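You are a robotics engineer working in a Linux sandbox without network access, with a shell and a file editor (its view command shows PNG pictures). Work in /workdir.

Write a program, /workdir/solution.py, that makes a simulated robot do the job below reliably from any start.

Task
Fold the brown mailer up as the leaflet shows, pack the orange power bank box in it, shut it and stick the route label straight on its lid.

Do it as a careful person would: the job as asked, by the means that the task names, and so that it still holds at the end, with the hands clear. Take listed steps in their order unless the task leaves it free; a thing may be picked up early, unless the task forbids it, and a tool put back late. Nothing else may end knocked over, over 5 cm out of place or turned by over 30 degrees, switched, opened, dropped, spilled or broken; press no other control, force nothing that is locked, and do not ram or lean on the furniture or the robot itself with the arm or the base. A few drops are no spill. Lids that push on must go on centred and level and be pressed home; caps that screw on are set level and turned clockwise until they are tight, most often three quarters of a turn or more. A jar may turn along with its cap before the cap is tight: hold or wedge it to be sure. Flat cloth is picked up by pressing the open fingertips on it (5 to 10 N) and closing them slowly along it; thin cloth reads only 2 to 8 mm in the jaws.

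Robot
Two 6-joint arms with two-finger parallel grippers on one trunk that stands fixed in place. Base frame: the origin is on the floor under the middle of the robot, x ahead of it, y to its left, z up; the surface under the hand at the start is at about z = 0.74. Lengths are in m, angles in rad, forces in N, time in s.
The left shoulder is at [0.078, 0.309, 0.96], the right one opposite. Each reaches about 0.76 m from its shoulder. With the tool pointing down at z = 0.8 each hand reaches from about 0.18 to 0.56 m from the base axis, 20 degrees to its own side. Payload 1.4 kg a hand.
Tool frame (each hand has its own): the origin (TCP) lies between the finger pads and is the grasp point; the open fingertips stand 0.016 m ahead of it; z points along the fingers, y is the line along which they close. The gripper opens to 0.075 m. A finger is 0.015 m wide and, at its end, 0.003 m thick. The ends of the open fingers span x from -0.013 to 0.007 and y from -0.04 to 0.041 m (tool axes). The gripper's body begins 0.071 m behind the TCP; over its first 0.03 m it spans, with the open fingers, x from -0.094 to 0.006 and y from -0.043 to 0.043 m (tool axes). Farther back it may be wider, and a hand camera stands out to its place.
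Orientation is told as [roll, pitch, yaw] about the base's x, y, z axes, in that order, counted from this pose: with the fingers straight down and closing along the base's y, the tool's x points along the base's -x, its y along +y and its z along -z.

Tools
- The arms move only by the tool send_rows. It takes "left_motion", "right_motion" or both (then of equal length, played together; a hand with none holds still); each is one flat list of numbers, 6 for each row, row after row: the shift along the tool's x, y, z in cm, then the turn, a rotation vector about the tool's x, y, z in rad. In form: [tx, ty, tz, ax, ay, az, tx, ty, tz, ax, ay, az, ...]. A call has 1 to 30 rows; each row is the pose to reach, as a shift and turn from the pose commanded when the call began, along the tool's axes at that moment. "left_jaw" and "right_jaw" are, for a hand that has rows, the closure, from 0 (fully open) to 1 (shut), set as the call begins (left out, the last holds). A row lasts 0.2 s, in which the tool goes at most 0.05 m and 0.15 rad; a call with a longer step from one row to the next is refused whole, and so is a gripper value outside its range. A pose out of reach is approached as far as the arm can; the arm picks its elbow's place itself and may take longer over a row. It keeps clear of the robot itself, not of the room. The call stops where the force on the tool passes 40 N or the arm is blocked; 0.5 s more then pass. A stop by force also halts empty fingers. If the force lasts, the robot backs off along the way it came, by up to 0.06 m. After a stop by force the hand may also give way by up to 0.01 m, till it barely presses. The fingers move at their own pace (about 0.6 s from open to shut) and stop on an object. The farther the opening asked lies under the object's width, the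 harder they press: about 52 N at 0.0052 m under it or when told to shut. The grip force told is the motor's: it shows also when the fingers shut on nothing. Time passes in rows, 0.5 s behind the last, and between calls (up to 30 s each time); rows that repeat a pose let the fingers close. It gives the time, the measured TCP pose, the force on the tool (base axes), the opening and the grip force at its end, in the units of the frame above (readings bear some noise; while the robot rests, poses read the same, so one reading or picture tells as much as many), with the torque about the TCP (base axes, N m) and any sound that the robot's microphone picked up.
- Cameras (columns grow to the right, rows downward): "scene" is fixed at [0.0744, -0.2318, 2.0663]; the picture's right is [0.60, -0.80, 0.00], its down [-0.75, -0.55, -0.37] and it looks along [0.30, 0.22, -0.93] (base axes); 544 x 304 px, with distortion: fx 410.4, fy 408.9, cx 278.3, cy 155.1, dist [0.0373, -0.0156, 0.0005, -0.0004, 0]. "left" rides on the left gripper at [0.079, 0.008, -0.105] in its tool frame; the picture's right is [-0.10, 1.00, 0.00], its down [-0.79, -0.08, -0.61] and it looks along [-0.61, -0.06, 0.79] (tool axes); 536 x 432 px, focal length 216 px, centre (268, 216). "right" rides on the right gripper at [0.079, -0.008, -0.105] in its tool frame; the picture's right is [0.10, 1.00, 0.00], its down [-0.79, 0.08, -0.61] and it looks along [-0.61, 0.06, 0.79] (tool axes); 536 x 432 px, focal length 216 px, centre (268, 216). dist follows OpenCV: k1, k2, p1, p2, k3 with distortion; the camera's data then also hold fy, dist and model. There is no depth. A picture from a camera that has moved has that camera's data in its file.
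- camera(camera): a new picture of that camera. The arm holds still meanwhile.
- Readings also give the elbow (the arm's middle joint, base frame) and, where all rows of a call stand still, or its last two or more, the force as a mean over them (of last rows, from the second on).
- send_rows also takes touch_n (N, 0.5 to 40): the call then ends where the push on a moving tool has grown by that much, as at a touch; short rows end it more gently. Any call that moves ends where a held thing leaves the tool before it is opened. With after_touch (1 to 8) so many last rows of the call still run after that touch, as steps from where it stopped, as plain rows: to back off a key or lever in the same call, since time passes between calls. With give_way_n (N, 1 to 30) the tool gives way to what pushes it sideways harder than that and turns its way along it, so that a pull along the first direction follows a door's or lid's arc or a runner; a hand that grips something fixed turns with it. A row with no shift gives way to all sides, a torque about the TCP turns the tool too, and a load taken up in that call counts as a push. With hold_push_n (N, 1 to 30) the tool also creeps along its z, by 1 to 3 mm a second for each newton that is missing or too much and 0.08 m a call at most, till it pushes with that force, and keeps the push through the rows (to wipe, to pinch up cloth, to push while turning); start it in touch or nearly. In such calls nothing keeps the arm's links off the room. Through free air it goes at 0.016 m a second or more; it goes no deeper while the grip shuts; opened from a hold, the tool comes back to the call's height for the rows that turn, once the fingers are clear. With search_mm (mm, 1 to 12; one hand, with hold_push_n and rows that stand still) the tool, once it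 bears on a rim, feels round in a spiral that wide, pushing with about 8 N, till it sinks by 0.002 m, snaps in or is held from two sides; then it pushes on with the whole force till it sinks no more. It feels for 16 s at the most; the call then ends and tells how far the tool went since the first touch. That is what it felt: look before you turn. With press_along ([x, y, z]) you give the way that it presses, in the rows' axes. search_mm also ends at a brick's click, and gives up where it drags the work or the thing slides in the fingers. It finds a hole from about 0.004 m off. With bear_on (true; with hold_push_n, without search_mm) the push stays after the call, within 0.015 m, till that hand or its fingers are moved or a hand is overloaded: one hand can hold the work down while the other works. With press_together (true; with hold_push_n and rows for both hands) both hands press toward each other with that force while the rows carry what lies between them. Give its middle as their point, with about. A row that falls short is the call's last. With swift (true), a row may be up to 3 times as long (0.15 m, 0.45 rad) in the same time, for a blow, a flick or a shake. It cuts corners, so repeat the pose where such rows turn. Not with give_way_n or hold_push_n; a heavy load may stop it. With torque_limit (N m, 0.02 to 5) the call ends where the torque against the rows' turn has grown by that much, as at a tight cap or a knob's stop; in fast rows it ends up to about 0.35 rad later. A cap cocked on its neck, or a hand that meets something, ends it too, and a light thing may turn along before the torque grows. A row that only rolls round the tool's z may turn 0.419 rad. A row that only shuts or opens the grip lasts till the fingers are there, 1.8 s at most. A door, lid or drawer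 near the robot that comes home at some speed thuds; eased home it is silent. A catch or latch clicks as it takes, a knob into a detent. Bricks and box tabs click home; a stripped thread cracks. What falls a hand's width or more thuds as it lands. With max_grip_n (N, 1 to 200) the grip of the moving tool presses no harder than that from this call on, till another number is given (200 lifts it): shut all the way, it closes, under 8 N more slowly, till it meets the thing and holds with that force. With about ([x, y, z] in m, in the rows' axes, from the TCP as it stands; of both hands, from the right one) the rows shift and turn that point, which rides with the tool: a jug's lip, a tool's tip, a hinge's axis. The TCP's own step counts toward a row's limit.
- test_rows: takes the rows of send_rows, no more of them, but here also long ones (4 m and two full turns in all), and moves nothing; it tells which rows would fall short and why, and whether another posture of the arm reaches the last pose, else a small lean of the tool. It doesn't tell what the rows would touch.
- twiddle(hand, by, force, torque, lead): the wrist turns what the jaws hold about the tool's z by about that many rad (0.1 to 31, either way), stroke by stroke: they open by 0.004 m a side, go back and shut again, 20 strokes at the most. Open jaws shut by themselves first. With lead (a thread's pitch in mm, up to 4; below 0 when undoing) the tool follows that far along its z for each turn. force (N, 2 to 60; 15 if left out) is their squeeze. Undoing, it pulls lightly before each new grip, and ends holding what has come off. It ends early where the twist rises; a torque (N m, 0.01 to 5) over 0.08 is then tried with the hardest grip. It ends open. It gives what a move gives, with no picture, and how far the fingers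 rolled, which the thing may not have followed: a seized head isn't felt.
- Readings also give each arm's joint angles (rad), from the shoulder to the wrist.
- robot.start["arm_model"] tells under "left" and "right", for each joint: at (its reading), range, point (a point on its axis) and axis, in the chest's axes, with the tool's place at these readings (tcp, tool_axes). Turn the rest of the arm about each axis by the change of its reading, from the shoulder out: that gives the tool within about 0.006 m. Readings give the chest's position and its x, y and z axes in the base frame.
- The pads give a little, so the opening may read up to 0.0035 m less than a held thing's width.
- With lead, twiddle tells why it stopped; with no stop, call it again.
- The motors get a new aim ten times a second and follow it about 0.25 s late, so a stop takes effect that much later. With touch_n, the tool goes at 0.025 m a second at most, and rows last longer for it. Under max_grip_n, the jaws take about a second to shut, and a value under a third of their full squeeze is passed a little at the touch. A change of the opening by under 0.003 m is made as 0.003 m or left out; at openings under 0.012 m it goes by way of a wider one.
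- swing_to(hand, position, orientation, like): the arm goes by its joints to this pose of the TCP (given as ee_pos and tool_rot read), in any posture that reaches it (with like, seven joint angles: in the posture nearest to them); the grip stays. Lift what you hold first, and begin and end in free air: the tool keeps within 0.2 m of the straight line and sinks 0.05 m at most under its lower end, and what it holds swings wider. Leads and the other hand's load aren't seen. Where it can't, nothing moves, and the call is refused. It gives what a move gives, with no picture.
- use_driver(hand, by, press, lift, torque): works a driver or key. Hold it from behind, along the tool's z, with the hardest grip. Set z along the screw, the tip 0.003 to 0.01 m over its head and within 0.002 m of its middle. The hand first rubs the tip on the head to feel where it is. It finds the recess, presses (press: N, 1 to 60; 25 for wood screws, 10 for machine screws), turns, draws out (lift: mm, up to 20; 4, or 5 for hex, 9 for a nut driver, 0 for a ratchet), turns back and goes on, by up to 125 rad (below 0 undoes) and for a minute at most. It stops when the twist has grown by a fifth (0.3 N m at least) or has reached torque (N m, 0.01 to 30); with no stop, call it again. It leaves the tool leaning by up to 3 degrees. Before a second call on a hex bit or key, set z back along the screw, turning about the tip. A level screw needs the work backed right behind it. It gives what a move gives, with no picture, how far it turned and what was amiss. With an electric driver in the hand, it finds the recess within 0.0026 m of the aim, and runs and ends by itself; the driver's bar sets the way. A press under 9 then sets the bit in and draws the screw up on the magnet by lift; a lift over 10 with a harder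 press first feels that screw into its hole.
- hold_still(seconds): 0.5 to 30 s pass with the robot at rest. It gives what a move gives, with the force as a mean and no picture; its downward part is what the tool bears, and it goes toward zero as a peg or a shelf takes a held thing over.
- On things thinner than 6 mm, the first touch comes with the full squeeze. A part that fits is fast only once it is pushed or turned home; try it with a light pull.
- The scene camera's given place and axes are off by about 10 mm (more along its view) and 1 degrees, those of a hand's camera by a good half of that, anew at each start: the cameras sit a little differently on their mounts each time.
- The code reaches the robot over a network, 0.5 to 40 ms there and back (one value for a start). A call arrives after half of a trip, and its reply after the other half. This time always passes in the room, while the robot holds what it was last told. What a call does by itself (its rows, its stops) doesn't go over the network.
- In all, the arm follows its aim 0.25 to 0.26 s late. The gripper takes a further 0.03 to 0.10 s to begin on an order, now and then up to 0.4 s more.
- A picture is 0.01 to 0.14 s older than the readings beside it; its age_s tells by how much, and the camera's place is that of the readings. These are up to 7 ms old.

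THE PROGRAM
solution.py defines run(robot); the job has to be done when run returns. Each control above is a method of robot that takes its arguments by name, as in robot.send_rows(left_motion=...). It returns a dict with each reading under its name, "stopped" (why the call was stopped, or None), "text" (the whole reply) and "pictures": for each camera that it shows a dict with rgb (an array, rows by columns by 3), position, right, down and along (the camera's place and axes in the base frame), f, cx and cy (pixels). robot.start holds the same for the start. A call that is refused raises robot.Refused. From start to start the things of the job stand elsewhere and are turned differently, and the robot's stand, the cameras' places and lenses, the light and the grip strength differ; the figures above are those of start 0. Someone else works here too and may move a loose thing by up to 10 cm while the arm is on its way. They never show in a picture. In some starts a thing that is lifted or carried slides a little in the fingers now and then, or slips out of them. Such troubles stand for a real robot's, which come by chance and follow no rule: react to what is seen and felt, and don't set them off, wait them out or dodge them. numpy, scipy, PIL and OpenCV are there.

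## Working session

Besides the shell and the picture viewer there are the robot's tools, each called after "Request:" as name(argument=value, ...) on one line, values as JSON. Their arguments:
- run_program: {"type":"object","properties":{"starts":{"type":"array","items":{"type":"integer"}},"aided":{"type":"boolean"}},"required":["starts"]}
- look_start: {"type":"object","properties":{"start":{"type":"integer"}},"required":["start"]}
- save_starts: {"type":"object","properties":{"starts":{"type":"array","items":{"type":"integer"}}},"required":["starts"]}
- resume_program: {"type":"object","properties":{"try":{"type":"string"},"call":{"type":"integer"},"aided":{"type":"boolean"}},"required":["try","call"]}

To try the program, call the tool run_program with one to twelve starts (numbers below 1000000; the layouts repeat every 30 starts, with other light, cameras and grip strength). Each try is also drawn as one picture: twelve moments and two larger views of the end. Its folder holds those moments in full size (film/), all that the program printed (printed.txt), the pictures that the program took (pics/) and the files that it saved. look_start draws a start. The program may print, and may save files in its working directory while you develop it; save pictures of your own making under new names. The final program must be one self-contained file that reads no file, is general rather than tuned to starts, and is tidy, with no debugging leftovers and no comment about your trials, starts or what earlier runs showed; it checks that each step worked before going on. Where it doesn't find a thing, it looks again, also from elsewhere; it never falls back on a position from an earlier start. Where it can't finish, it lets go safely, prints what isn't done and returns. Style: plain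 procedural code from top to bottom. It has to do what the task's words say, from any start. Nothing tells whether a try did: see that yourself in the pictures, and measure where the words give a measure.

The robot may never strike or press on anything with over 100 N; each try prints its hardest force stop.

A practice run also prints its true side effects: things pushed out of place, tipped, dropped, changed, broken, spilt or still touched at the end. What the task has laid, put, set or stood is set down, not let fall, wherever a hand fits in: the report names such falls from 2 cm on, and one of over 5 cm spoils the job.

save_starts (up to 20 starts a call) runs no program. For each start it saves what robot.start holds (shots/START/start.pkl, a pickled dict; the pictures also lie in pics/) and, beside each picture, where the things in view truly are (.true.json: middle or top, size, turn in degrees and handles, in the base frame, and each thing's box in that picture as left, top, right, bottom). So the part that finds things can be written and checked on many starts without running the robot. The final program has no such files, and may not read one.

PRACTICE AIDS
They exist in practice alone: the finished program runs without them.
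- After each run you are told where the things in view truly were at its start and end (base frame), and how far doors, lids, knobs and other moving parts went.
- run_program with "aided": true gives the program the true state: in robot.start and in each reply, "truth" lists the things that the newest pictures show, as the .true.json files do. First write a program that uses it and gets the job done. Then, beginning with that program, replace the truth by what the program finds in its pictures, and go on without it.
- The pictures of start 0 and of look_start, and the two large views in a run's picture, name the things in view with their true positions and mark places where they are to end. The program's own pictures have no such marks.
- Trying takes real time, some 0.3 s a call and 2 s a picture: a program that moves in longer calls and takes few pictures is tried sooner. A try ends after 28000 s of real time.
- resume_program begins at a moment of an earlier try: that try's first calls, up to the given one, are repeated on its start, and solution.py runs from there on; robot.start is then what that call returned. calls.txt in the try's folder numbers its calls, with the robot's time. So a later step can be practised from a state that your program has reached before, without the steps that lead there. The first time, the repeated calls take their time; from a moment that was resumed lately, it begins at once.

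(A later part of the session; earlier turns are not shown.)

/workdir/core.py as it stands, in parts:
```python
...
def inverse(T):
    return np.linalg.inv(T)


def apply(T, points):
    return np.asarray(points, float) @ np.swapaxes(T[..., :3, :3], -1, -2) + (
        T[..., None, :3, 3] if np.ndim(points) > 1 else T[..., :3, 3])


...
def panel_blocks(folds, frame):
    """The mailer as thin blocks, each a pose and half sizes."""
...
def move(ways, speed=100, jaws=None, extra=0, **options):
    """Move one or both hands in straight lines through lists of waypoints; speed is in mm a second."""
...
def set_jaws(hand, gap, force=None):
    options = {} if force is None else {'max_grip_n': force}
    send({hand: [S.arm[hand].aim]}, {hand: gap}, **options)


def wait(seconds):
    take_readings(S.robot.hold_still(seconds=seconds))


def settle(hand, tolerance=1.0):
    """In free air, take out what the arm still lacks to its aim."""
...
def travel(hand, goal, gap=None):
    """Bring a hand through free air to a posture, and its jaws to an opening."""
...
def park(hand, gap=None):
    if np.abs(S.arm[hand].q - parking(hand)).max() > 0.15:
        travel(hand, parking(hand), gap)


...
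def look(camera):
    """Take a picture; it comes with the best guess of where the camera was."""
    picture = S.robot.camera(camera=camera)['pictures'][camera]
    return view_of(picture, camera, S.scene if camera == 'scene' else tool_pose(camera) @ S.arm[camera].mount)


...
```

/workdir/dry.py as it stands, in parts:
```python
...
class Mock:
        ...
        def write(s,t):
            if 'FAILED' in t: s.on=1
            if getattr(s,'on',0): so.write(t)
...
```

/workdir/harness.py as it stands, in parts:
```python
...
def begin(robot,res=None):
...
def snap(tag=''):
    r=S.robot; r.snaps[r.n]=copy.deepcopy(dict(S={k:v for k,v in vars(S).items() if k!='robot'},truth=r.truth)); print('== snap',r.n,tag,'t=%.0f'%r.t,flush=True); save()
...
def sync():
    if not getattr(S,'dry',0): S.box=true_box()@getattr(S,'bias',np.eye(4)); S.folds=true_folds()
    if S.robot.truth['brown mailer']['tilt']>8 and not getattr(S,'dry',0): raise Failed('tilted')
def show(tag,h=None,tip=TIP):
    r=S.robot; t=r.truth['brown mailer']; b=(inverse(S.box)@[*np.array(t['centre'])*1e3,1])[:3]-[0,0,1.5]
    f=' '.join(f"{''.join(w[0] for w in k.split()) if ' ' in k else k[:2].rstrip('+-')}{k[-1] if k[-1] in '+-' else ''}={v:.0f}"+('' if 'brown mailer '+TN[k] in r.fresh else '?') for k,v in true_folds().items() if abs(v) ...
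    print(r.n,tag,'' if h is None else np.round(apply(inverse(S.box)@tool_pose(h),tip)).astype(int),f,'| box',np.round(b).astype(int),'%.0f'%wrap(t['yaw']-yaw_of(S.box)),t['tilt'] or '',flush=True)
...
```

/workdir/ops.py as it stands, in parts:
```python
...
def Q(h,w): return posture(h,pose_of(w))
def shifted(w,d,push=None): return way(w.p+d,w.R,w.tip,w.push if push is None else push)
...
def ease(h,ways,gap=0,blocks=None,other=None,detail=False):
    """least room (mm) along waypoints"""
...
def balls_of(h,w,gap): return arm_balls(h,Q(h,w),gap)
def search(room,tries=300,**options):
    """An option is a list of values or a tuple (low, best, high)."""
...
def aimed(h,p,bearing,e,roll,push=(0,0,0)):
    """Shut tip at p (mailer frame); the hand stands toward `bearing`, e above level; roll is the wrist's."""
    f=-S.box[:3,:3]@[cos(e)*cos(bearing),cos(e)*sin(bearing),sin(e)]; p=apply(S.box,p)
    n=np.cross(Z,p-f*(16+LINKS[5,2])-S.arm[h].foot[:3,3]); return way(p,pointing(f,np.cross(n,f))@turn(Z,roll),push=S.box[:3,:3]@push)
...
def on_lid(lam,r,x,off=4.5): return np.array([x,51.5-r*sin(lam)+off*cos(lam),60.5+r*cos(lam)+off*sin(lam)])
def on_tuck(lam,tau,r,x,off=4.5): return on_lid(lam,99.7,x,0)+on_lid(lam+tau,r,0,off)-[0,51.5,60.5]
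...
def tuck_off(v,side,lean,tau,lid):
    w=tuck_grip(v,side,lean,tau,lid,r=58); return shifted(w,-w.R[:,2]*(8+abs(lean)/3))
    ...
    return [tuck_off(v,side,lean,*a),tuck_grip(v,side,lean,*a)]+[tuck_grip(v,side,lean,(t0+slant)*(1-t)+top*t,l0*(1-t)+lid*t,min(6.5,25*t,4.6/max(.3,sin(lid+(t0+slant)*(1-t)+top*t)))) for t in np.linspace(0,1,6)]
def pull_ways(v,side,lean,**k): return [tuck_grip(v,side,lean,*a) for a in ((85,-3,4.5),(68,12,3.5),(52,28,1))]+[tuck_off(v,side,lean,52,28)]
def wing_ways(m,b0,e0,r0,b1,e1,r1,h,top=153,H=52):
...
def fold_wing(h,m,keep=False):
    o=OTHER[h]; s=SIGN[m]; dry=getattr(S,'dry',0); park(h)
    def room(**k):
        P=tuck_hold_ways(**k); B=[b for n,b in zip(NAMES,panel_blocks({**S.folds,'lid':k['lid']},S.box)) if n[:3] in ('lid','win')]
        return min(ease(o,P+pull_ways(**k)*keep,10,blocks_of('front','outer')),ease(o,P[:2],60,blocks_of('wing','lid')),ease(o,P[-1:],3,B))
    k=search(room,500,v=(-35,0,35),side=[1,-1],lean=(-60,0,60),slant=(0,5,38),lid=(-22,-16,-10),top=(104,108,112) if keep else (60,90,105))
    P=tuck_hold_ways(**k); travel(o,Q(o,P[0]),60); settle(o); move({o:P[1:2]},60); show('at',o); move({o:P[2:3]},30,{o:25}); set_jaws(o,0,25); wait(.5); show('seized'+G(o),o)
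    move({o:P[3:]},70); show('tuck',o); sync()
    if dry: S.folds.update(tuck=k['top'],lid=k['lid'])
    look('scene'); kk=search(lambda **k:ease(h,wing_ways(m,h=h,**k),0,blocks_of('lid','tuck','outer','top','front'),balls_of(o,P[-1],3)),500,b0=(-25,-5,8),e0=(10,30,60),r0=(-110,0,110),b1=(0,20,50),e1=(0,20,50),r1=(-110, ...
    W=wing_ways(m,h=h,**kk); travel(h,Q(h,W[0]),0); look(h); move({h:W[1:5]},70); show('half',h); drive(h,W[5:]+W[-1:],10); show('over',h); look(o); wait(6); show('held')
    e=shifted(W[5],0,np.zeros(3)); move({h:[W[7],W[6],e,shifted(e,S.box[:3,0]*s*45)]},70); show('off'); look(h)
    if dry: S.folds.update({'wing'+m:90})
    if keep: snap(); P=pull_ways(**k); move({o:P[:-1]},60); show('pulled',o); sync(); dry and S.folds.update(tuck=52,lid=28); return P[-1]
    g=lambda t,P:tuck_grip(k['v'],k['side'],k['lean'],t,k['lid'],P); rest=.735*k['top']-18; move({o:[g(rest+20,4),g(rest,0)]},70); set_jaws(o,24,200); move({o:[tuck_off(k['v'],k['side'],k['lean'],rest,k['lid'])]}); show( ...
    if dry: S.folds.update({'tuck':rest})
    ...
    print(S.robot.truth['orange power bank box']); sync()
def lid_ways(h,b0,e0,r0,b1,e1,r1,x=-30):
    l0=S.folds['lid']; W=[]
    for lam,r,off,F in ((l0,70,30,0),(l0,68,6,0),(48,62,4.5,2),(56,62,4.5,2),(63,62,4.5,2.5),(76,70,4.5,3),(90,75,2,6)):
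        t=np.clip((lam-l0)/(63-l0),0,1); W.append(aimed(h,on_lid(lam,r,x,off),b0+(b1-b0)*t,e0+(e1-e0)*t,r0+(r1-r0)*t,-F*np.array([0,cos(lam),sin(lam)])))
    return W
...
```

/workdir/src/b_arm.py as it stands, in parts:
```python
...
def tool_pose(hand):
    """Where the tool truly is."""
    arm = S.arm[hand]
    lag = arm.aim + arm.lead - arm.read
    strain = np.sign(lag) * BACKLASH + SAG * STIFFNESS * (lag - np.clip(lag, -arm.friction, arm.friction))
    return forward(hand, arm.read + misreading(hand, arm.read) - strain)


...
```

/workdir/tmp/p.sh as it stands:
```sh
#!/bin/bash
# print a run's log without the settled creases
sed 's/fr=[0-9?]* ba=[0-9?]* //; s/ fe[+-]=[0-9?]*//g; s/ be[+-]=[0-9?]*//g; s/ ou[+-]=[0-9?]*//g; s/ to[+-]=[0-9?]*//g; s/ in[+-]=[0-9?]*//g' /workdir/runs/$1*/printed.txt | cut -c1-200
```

```bash
cd /workdir
python - <<'E'
s=open('ops.py').read()
i=s.index('def lid_ways(h,b0,e0,r0,b1,e1,r1,x=-30)'); s=s[:i]
s+='''SHUT=((15,85,1.5,0),(28,103,2.6,1),(40,116,3.1,2.5),(50,119,3.2,3.3),(58,118,3.2,3.6),(66,112,2.5,3.5))
def lid_ways(h,b0,e0,r0,b1,e1,r1,x=-40):
    W=[]
    for lam,r,off,F in [(S.folds['lid'],42,18,0),(15,42,9,0)]+[(l,42,4.5,F) for l,_,_,F in SHUT[1:]]+[(78,50,4.5,4),(90,62,2,7)]:
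        t=np.clip((lam-15)/50,0,1); W.append(aimed(h,on_lid(lam,r,x,off),b0+(b1-b0)*t,e0+(e1-e0)*t,r0+(r1-r0)*t,-F*np.array([0,cos(lam),sin(lam)])))
    return W
def tuck_ways(h,b,e0,e1,r,x=-15):
    l0,t0=S.folds['lid'],S.folds['tuck']; W=[]
    for lam,tau,off,F in [(l0,t0,22,0),(l0,t0,5,0)]+[(l,t,4.5,F) for l,t,F,_ in SHUT]+[(66,105,30,0)]:
        W.append(aimed(h,on_tuck(lam,tau,34,x,off)+Z*20*(off==30),b,np.interp(lam+tau,(80,150),(e0,e1)),r,-F*np.array([0,cos(lam+tau),sin(lam+tau)])))
    return W
def close_lid(h='left',o='right'):
    B=lambda lam,tau:panel_blocks({**S.folds,'lid':lam,'tuck':tau},S.box); BB=[B(l,t) for l,t in ((S.folds['lid'],S.folds['tuck']),(28,103),(58,118),(90,90))]
    def room(**k):
        P=lid_ways(h,**k); return min([ease(h,P)]+[ease(h,[P[i]],0,b) for i,b in zip((0,2,5,8),BB)])
    L=lid_ways(h,**search(room,600,b0=(110,165,200),e0=(10,35,70),r0=(-110,0,110),b1=(110,165,210),e1=(30,50,75),r1=(-110,0,110)))
    def room(**k):
        P=tuck_ways(o,**k); return min([ease(o,P)]+[ease(o,[P[i]],0,b,balls_of(h,L[j],0)) for i,j,b in zip((1,3,6),(0,2,5),BB)])
    T=tuck_ways(o,**search(room,400,b=(-110,-60,-10),e0=(35,55,75),e1=(25,40,55),r=(-110,0,110)))
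    travel(h,Q(h,L[0]),0); look(h); travel(o,Q(o,T[0]),0); settle(o); look(o); show('ready',o); snap(); move({o:T[1:2]},50)
    for i in range(1,7): move({h:[L[i]],o:[T[i+1]]},40); show('both %s'%(SHUT[i-1][:2],),o)
    move({h:L[7:8],o:T[8:]},40); show('in',h); move({h:L[8:]},30); show('home',h); wait(8); show('held')
    move({h:[shifted(L[8],40*Z,np.zeros(3))]}); show('off'); wait(3); show('later'); sync()
'''
s=s.replace("(52,28,1))]+[tuck_off(v,side,lean,52,28)]","(58,28,2),(62,8,1))]+[tuck_off(v,side,lean,62,8)]")
s=s.replace("show('pulled',o); sync(); dry and S.folds.update(tuck=52,lid=28); return P[-1]","show('pulled',o); set_jaws(o,24,200); move({o:P[-1:]}); sync(); dry and S.folds.update(tuck=62,lid=5); return")
open('ops.py','w').write(s)
E
cat > solution.py <<'E'
import sys; sys.path.insert(0,'/workdir')
from ops import *
@guarded
def run(robot):
    begin(robot,('070_start22',399)); dry=getattr(S,'dry',0); sync(); o='right'
    P=pull_ways(35,-1,59); move({o:P[-2:-1]},60); set_jaws(o,24,200); move({o:P[-1:]}); show('off'); sync(); dry and S.folds.update(tuck=62,lid=5); snap()
    close_lid(); park('left'); park('right'); look('scene'); snap()
    print(S.robot.truth.keys())
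E
V=1 python dry.py 22 070 399 2>&1 | grep '!!\|FAIL\|dry\|chose\|Error'
```

```text
   chose {'b0': 183, 'e0': 60, 'r0': 6, 'b1': 177, 'e1': 52, 'r1': 9} 20
   chose {'b': -50, 'e0': 51, 'e1': 39, 'r': -8} 19
dry end t=44
```

Request:
resume_program(try="070_start22", call=399, aided=true)

```text
start 22: the program ran to its end; ended at 854 s after 25 calls; force stops 0; side effects: none; picture: runs/071_start22/film.png
truly, at the start (base frame, m): brown mailer middle [0.358, -0.009, 0.741], turned -56.0 degrees; orange power bank box middle [0.404, 0.321, 0.755], turned 10.0 degrees; brown mailer inside top [0.361, -0.006, 0.743], turned -56.0 degrees; route label middle [0.483, -0.341, 0.815], turned -88.0 degrees; brown mailer left wall top middle [0.274, 0.117, 0.741], turned to -0.0 degrees (shut 90.0, open 0.0); brown mailer left outer wall middle [0.293, 0.09, 0.741], turned to -0.0 degrees (shut 90.0, open 0.0); brown mailer left back ear middle [0.365, 0.125, 0.741], turned to 0.0 degrees (shut 90.0, open 0.0); brown mailer left inner wall middle [0.257, 0.144, 0.741], turned to -0.0 degrees (shut 90.0, open 0.0); brown mailer left front ear middle [0.232, 0.037, 0.741], turned to -0.0 degrees (shut 90.0, open 0.0); brown mailer left lid wing middle [0.437, 0.162, 0.741], turned to 0.0 degrees (shut 90.0, open 0.0); brown mailer back wall middle [0.426, 0.036, 0.741], turned to -0.0 degrees (shut 90.0, open 0.0); brown mailer front wall middle [0.291, -0.053, 0.741], turned to 0.0 degrees (shut 90.0, open 0.0); brown mailer lid middle [0.492, 0.08, 0.741], turned to -0.0 degrees (shut 90.0, open 0.0); brown mailer tuck flap middle [0.555, 0.122, 0.741], turned to -0.0 degrees (shut 90.0, open 0.0); brown mailer right back ear middle [0.484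, -0.054, 0.741], turned to 0.0 degrees (shut 90.0, open 0.0); brown mailer right outer wall middle [0.423, -0.107, 0.741], turned to -0.0 degrees (shut 90.0, open 0.0)
truly, at the end (base frame, m): brown mailer middle [0.467, 0.083, 0.741], turned -73.0 degrees; orange power bank box middle [0.456, 0.08, 0.758], turned -77.0 degrees; brown mailer inside top [0.471, 0.084, 0.743], turned -73.0 degrees; route label middle [0.483, -0.341, 0.815], turned -88.0 degrees; label feeder middle [0.529, -0.34, 0.777], turned -88.0 degrees; brown mailer left lid wing middle [0.448, 0.157, 0.824], turned to 89.7 degrees (shut 90.0, open 0.0); brown mailer left wall top middle [0.442, 0.164, 0.801], turned to 80.6 degrees (shut 90.0, open 0.0); brown mailer left outer wall middle [0.441, 0.167, 0.771], turned to 89.6 degrees (shut 90.0, open 0.0); brown mailer left inner wall middle [0.443, 0.16, 0.773], turned to 98.6 degrees (shut 90.0, open 0.0)
truly, parts that move: brown mailer left wall top turns from 90 (shut) to 0 (open) degrees: -0 at the start, -0 to 80.6 on the way, 80.6 at the end; brown mailer left outer wall turns from 90 (shut) to 0 (open) degrees: -0 at the start, -0 to 89.6 on the way, 89.6 at the end; brown mailer left back ear turns from 90 (shut) to 0 (open) degrees: 0 at the start, 0 to 0 on the way, 0 at the end; brown mailer left inner wall turns from 90 (shut) to 0 (open) degrees: -0 at the start, -0 to 98.7 on the way, 98.6 at the end; brown mailer left front ear turns from 90 (shut) to 0 (open) degrees: -0 at the start, -0 to 89.5 on the way, 89.5 at the end; brown mailer left lid wing turns from 90 (shut) to 0 (open) degrees: 0 at the start, -1.4 to 154.7 on the way, 89.7 at the end; brown mailer back wall turns from 90 (shut) to 0 (open) degrees: -0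 at the start, -0 to 91.3 on the way, 91.2 at the end; brown mailer front wall turns from 90 (shut) to 0 (open) degrees: 0 at the start, 0 to 91.1 on the way, 90.8 at the end
dy [-20  25 196] fr=90 ba=91 li=3 tu=64 fe+=89? be+=90 ou+=90? to+=81 in+=98? wi+=91 fe-=90 be-=90? ou-=90 to-=80 in-=99 wi-=90 | box [0 0 0] 0 
== snap 409  t=821
411 both (15, 85) [-12  -6 153] fr=90 ba=91 li=23 tu=76 fe+=89? be+=90 ou+=90? to+=81 in+=98? wi+=91 fe-=90 be-=90? ou-=90 to-=80 in-=99 wi-=90 | box [0 0 0] 0 
412 both (28, 103) [-12 -25 133] fr=90 ba=91 li=38 tu=94 fe+=89? be+=90? ou+=90? to+=81 in+=98 wi+=91 fe-=90 be-=90? ou-=90 to-=80 in-=99 wi-=90 | box [0 0 0] 0 
413 both (40, 116) [-12 -33 108] fr=90 ba=91 li=54 tu=96 fe+=90 be+=90? ou+=90? to+=81 in+=98? wi+=91 fe-=90 be-=90? ou-=90 to-=80 in-=99 wi-=90 | box [-2  9  0] 2 
414 both (50, 119) [-12 -35  93] fr=90 ba=91 li=64 tu=91 fe+=90 be+=90? ou+=90? to+=81 in+=98? wi+=91 fe-=90 be-=90? ou-=90 to-=80 in-=99 wi-=90 | box [-2 14  0] 3 
415 both (58, 118) [-13 -36  84] fr=90 ba=91 li=73 tu=76 fe+=90 be+=90? ou+=90? to+=81 in+=98? wi+=91 fe-=90 be-=90? ou-=90 to-=80 in-=99 wi-=90 | box [-3 17  0] 4 
416 both (66, 112) [-15 -39  76] fr=90 ba=91 li=78 tu=70 fe+=90 be+=90? ou+=90? to+=81 in+=98? wi+=91 fe-=90 be-=90? ou-=90 to-=80 in-=99 wi-=90 | box [-3 18  0] 4 
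417 in [-41   7  70] fr=90 ba=91 li=83 tu=61 fe+=90 be+=90? ou+=90? to+=81 in+=98? wi+=91 fe-=90 be-=90? ou-=90 to-=80 in-=99 wi-=90 | box [-3 18  0] 4 
418 home [-41   7  68] fr=90 ba=91 li=85 tu=52 fe+=90 be+=90? ou+=90? to+=81 in+=98? wi+=91 fe-=90 be-=90? ou-=90 to-=80 in-=99 wi-=90 | box [-3 18  0] 4 
419 held  fr=91 ba=91 li=86 tu=52 fe+=90 be+=90? ou+=90? to+=81 in+=98? wi+=91 fe-=90 be-=90? ou-=90 to-=80 in-=99 wi-=90 | box [-3 18  0] 4 
420 off  fr=91 ba=91 li=62 tu=55 fe+=90 be+=90? ou+=90? to+=81 in+=98? wi+=91 fe-=90 be-=90? ou-=90 to-=80 in-=99 wi-=90 | box [-3 13  0] 6 
421 later  fr=91 ba=91 li=59 tu=58 fe+=90 be+=90? ou+=90? to+=81 in+=98? wi+=91 fe-=90 be-=90? ou-=90 to-=80 in-=99 wi-=90 | box [-3 13  0] 6 
== snap 424  t=854
dict_keys(['brown mailer', 'orange power bank box', 'brown mailer inside', 'route label', 'brown mailer left wall top', 'brown mailer left outer wall', 'brown mailer left back ear', 'brown mailer left inner wall', 'brown mailer left front ear', 'brown mailer left lid wing', 'brown mailer back wall', 'brown mailer front wall', 'brown mailer lid', 'brown mailer tuck flap', 'brown mailer right back ear', 'brown mailer right outer wall', 'label feeder', 'brown mailer right front ear', 'brown mailer right lid wing', 'mailer leaflet', 'brown mailer right wall top', 'brown mailer right inner wall'])
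```

```bash
cd /workdir; tmp/p.sh 071 | head -26
```

```text
402 off  li=3 tu=64 wi+=91 wi-=90 | box [ 0 -1  0] 0 
== snap 402  t=803
   chose {'b0': 183, 'e0': 64, 'r0': -5, 'b1': 171, 'e1': 53, 'r1': 53} 20
   chose {'b': -49, 'e0': 50, 'e1': 39, 'r': -7} 18
409 ready [-20  25 196] li=3 tu=64 wi+=91 wi-=90 | box [0 0 0] 0 
== snap 409  t=821
411 both (15, 85) [-12  -6 153] li=23 tu=76 wi+=91 wi-=90 | box [0 0 0] 0 
412 both (28, 103) [-12 -25 133] li=38 tu=94 wi+=91 wi-=90 | box [0 0 0] 0 
413 both (40, 116) [-12 -33 108] li=54 tu=96 wi+=91 wi-=90 | box [-2  9  0] 2 
414 both (50, 119) [-12 -35  93] li=64 tu=91 wi+=91 wi-=90 | box [-2 14  0] 3 
415 both (58, 118) [-13 -36  84] li=73 tu=76 wi+=91 wi-=90 | box [-3 17  0] 4 
416 both (66, 112) [-15 -39  76] li=78 tu=70 wi+=91 wi-=90 | box [-3 18  0] 4 
417 in [-41   7  70] li=83 tu=61 wi+=91 wi-=90 | box [-3 18  0] 4 
418 home [-41   7  68] li=85 tu=52 wi+=91 wi-=90 | box [-3 18  0] 4 
419 held  li=86 tu=52 wi+=91 wi-=90 | box [-3 18  0] 4 
420 off  li=62 tu=55 wi+=91 wi-=90 | box [-3 13  0] 6 
421 later  li=59 tu=58 wi+=91 wi-=90 | box [-3 13  0] 6 
== snap 424  t=854
dict_keys(['brown mailer', 'orange power bank box', 'brown mailer inside', 'route label', 'brown mailer left wall top', 'brown mailer left outer wall', 'brown mailer left back ear', 'brown mailer left
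```

```bash
cd /workdir
python - <<'E'
s=open('ops.py').read()
i=s.index('SHUT=(('); s=s[:i]
s+='''SHUT=((25,77,32,4.5,2,0),(45,88,30,4.5,2.5,0),(52,64,32,10,0,2),(52,64,43,7,0,2),(52,82,43,4.5,1.3,2),(52,100,43,4.5,2.2,2.3),(52,118,42,4.5,3,3),(59,118,39,4.5,3,3),(66,112,35,4.5,2.7,3))
def lid_ways(h,b0,e0,r0,x=-40):
    return [aimed(h,on_lid(lam,r,x,off),b0,e0,r0,-F*np.array([0,cos(lam),sin(lam)])) for lam,r,off,F in [(S.folds['lid'],42,18,0)]+[(l,40,2.5+6*(F==0),F) for l,*_,F in SHUT]+[(78,50,2.5,3),(90,64,1.5,7)]]
def tuck_ways(h,b,e,r,x=-15):
    l0,t0=S.folds['lid'],S.folds['tuck']
    return [aimed(h,on_tuck(lam,tau,rr,x,off)+Z*20*(off==30),b,e,r,-F*np.array([0,cos(lam+tau),sin(lam+tau)])) for lam,tau,rr,off,F,_ in [(l0,t0,34,22,0,0),(l0,t0,34,5,0,0),*SHUT,(66,105,35,30,0,0)]]
def close_lid(h='left',o='right'):
    B=lambda lam,tau:panel_blocks({**S.folds,'lid':lam,'tuck':tau},S.box); BB=[B(l,t) for l,t in ((S.folds['lid'],S.folds['tuck']),(25,77),(59,118),(90,90))]
    def room(**k):
        P=lid_ways(h,**k); return min([ease(h,P)]+[ease(h,[P[i]],0,b) for i,b in zip((0,1,8,11),BB)])
    L=lid_ways(h,**search(room,400,b0=(110,170,200),e0=(25,50,70),r0=(-110,0,110)))
    def room(**k):
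        P=tuck_ways(o,**k); return min([ease(o,P)]+[ease(o,[P[i]],0,b,balls_of(h,L[j],0)) for i,j,b in zip((1,2,9),(0,1,8),BB)])
    T=tuck_ways(o,**search(room,400,b=(-50,-35,-20),e=(38,50,65),r=(-110,0,110)))
    travel(h,Q(h,L[0]),0); look(h); travel(o,Q(o,T[0]),0); settle(o); look(o); show('ready',o); snap(); move({o:T[1:2]},50)
    for i in range(len(SHUT)): move({h:[L[i+1]],o:[T[i+2]]},40); show('both %s %s'%(SHUT[i][:2],np.round(apply(inverse(S.box)@tool_pose(h),TIP)-apply(inverse(S.box),L[i+1].p))),o)
    move({h:L[-2:-1],o:T[-1:]},40); show('in',h); move({h:L[-1:]},30); show('home',h); wait(8); show('held')
    move({h:[shifted(L[-1],40*Z,np.zeros(3))]}); show('off'); wait(3); show('later'); sync()
'''
open('ops.py','w').write(s)
E
cat > solution.py <<'E'
import sys; sys.path.insert(0,'/workdir')
from ops import *
@guarded
def run(robot):
    begin(robot,('071_start22',402)); dry=getattr(S,'dry',0); sync()
    close_lid(); park('left'); park('right'); look('scene'); snap()
    print([v for k,v in S.robot.truth.items() if 'moves' not in v])
E
V=1 python dry.py 22 071 402 2>&1 | grep '!!\|FAIL\|dry\|chose\|Error'
```

```text
   chose {'b0': 182, 'e0': 63, 'r0': -7} 20
   chose {'b': -35, 'e': 47, 'r': -110} 17
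dry end t=48
```

Request:
resume_program(try="071_start22", call=402, aided=true)

```text
start 22: the program ran to its end; ended at 859 s after 26 calls; force stops 0; side effects: none; picture: runs/072_start22/film.png
truly, at the start (base frame, m): brown mailer middle [0.358, -0.009, 0.741], turned -56.0 degrees; orange power bank box middle [0.404, 0.321, 0.755], turned 10.0 degrees; brown mailer inside top [0.361, -0.006, 0.743], turned -56.0 degrees; route label middle [0.483, -0.341, 0.815], turned -88.0 degrees; brown mailer left wall top middle [0.274, 0.117, 0.741], turned to -0.0 degrees (shut 90.0, open 0.0); brown mailer left outer wall middle [0.293, 0.09, 0.741], turned to -0.0 degrees (shut 90.0, open 0.0); brown mailer left back ear middle [0.365, 0.125, 0.741], turned to 0.0 degrees (shut 90.0, open 0.0); brown mailer left inner wall middle [0.257, 0.144, 0.741], turned to -0.0 degrees (shut 90.0, open 0.0); brown mailer left front ear middle [0.232, 0.037, 0.741], turned to -0.0 degrees (shut 90.0, open 0.0); brown mailer left lid wing middle [0.437, 0.162, 0.741], turned to 0.0 degrees (shut 90.0, open 0.0); brown mailer back wall middle [0.426, 0.036, 0.741], turned to -0.0 degrees (shut 90.0, open 0.0); brown mailer front wall middle [0.291, -0.053, 0.741], turned to 0.0 degrees (shut 90.0, open 0.0); brown mailer lid middle [0.492, 0.08, 0.741], turned to -0.0 degrees (shut 90.0, open 0.0); brown mailer tuck flap middle [0.555, 0.122, 0.741], turned to -0.0 degrees (shut 90.0, open 0.0); brown mailer right back ear middle [0.484, -0.054, 0.741], turned to 0.0 degrees (shut 90.0, open 0.0); brown mailer right outer wall middle [0.423, -0.107, 0.741], turned to -0.0 degrees (shut 90.0, open 0.0)
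truly, at the end (base frame, m): brown mailer middle [0.41, 0.109, 0.741], turned -86.0 degrees; orange power bank box middle [0.403, 0.111, 0.758], turned -87.0 degrees; brown mailer inside top [0.414, 0.109, 0.743], turned -86.0 degrees; route label middle [0.483, -0.341, 0.815], turned -88.0 degrees; brown mailer left wall top middle [0.404, 0.194, 0.801], turned to 80.5 degrees (shut 90.0, open 0.0); brown mailer left outer wall middle [0.404, 0.198, 0.771], turned to 89.6 degrees (shut 90.0, open 0.0); label feeder middle [0.529, -0.34, 0.777], turned -88.0 degrees; brown mailer left inner wall middle [0.404, 0.19, 0.773], turned to 98.7 degrees (shut 90.0, open 0.0); brown mailer left lid wing middle [0.405, 0.186, 0.777], turned to 89.8 degrees (shut 90.0, open 0.0); brown mailer front wall middle [0.358, 0.106, 0.771], turned to 89.1 degrees (shut 90.0, open 0.0); brown mailer tuck flap middle [0.361, 0.106, 0.77], turned to 88.2 degrees (shut 90.0, open 0.0); brown mailer lid middle [0.41, 0.109, 0.798], turned to 91.3 degrees (shut 90.0, open 0.0)
truly, parts that move: brown mailer left wall top turns from 90 (shut) to 0 (open) degrees: -0 at the start, -0 to 80.5 on the way, 80.5 at the end; brown mailer left outer wall turns from 90 (shut) to 0 (open) degrees: -0 at the start, -0 to 89.6 on the way, 89.6 at the end; brown mailer left back ear turns from 90 (shut) to 0 (open) degrees: 0 at the start, 0 to 0 on the way, 0 at the end; brown mailer left inner wall turns from 90 (shut) to 0 (open) degrees: -0 at the start, -0 to 98.7 on the way, 98.7 at the end; brown mailer left front ear turns from 90 (shut) to 0 (open) degrees: -0 at the start, -0 to -0 on the way, -0 at the end; brown mailer left lid wing turns from 90 (shut) to 0 (open) degrees: 0 at the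 start, 0 to 89.9 on the way, 89.8 at the end; brown mailer back wall turns from 90 (shut) to 0 (open) degrees: -0 at the start, -0 to 91.3 on the way, 91.3 at the end; brown mailer front wall turns from 90 (shut) to 0 (open) degrees: 0 at the start, 0 to 89.5 on the way, 89.1 at the end
 0] 6 
415 both (52, 82) [-1. -3. -7.] [-18 -63 100] fr=90 ba=91 li=53 tu=90 fe+=89 be+=90? ou+=90? to+=81 in+=98 wi+=91 fe-=90? be-=90? ou-=90 to-=80 in-=99 wi-=90 | box [ -7 -11   0] 5 
416 both (52, 100) [-2. -5. -7.] [-13 -56  82] fr=90 ba=91 li=55 tu=111 fe+=89 be+=90? ou+=90? to+=81 in+=98 wi+=91 fe-=90? be-=90? ou-=90 to-=80 in-=99 wi-=90 | box [-7 -9  0] 5 
417 both (52, 118) [-2. -5. -7.] [ -9 -41  76] fr=90 ba=91 li=55 tu=136 fe+=89 be+=90? ou+=90? to+=81 in+=98 wi+=91 fe-=90? be-=90? ou-=90 to-=80 in-=99 wi-=90 | box [-7 -9  0] 5 
418 both (59, 118) [-2.  0. -1.] [-11 -41  74] fr=90 ba=91 li=50 tu=133 fe+=89 be+=90? ou+=90? to+=81 in+=98 wi+=91 fe-=90? be-=90? ou-=90 to-=80 in-=99 wi-=90 | box [-7 -9  0] 6 
419 both (66, 112) [-2.  2.  3.] [-10 -42  66] fr=90 ba=91 li=53 tu=133 fe+=89 be+=90? ou+=90? to+=81 in+=98 wi+=91 fe-=90? be-=90? ou-=90 to-=80 in-=99 wi-=90 | box [-7 -9  0] 6 
420 in [-41  14  78] fr=90 ba=91 li=62 tu=106 fe+=90 be+=90? ou+=90? to+=81 in+=98 wi+=91 fe-=90? be-=90? ou-=90 to-=80 in-=99 wi-=90 | box [-7 -9  0] 6 
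421 home [-43  -2  61] fr=89 ba=91 li=91 tu=88 fe+=89 be+=90? ou+=90? to+=81 in+=98 wi+=91 fe-=90? be-=90? ou-=90 to-=80 in-=99 wi-=90 | box [ -9 -19   0] 8 
422 held  fr=89 ba=91 li=91 tu=88 fe+=89 be+=90? ou+=90? to+=81 in+=98 wi+=91 fe-=90? be-=90? ou-=90 to-=80 in-=99 wi-=90 | box [ -9 -19   0] 8 
423 off  fr=89 ba=91 li=91 tu=88 fe+=89 be+=90? ou+=90? to+=81 in+=98 wi+=91 fe-=90? be-=90? ou-=90 to-=80 in-=99 wi-=90 | box [ -9 -19   0] 8 
424 later  fr=89 ba=91 li=91 tu=88 fe+=89 be+=90? ou+=90? to+=81 in+=98 wi+=91 fe-=90? be-=90? ou-=90 to-=80 in-=99 wi-=90 | box [ -9 -19   0] 8 
== snap 428  t=859
[{'name': 'brown mailer', 'centre': [0.41, 0.109, 0.741], 'size': [0.176, 0.103, 0.003], 'yaw': -86.0, 'tilt': 0, 'foot_top_z': [0.74, 0.743]}, {'name': 'orange power bank box', 'centre': [0.403, 0.111, 0.758], 'size': [0.11, 0.05, 0.03], 'yaw': -87.0, 'tilt': 0, 'foot_top_z': [0.743, 0.773]}, {'name': 'brown mailer inside', 'top': [0.414, 0.109, 0.743], 'size': [0.132, 0.076], 'yaw': -86.0}, {'name': 'route label', 'centre': [0.483, -0.341, 0.815], 'size': [0.06, 0.074, 0.0], 'yaw': -88.0, 'tilt': 0, 'foot_top_z': [0.815, 0.816]}, {'name': 'label feeder', 'centre': [0.529, -0.34, 0.777], 'size': [0.12, 0.118, 0.075], 'yaw': -88.0, 'tilt': 0, 'foot_top_z': [0.74, 0.815]}, {'name': 'mailer leaflet', 'centre': [0.806, 0.047, 0.873], 'size': [0.42, 0.193, 0.265], 'yaw': -90.0, 'tilt': 0, 'foot_top_z': [0.74, 1.005]}]
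```

```bash
cd /workdir; tmp/p.sh 072 | head -26
```

```text
   chose {'b0': 182, 'e0': 63, 'r0': -7} 20
   chose {'b': -35, 'e': 47, 'r': -110} 17
409 ready [-16  24 195] li=3 tu=64 wi+=91 wi-=90 | box [0 0 0] 0 
== snap 409  t=818
411 both (25, 77) [ 2. -3. -5.] [-12 -19 145] li=28 tu=74 wi+=91 wi-=90 | box [0 0 0] 0 
412 both (45, 88) [ 1. -1. -5.] [-11 -39 120] li=46 tu=85 wi+=91 wi-=90 | box [0 0 0] 0 
413 both (52, 64) [-0. -1. -4.] [-17 -59 120] li=46 tu=70 wi+=91 wi-=90 | box [ -6 -11   0] 6 
414 both (52, 64) [-1. -2. -5.] [-17 -65 117] li=47 tu=70 wi+=91 wi-=90 | box [ -6 -12   0] 6 
415 both (52, 82) [-1. -3. -7.] [-18 -63 100] li=53 tu=90 wi+=91 wi-=90 | box [ -7 -11   0] 5 
416 both (52, 100) [-2. -5. -7.] [-13 -56  82] li=55 tu=111 wi+=91 wi-=90 | box [-7 -9  0] 5 
417 both (52, 118) [-2. -5. -7.] [ -9 -41  76] li=55 tu=136 wi+=91 wi-=90 | box [-7 -9  0] 5 
418 both (59, 118) [-2.  0. -1.] [-11 -41  74] li=50 tu=133 wi+=91 wi-=90 | box [-7 -9  0] 6 
419 both (66, 112) [-2.  2.  3.] [-10 -42  66] li=53 tu=133 wi+=91 wi-=90 | box [-7 -9  0] 6 
420 in [-41  14  78] li=62 tu=106 wi+=91 wi-=90 | box [-7 -9  0] 6 
421 home [-43  -2  61] li=91 tu=88 wi+=91 wi-=90 | box [ -9 -19   0] 8 
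422 held  li=91 tu=88 wi+=91 wi-=90 | box [ -9 -19   0] 8 
423 off  li=91 tu=88 wi+=91 wi-=90 | box [ -9 -19   0] 8 
424 later  li=91 tu=88 wi+=91 wi-=90 | box [ -9 -19   0] 8 
== snap 428  t=859
[{'name': 'brown mailer', 'centre': [0.41, 0.109, 0.741], 'size': [0.176, 0.103, 0.003], 'yaw': -86.0, 'tilt': 0, 'foot_top_z': [0.74, 0.743]}, {'name': 'orange power bank box', 'centre': [0.403, 0.11
```

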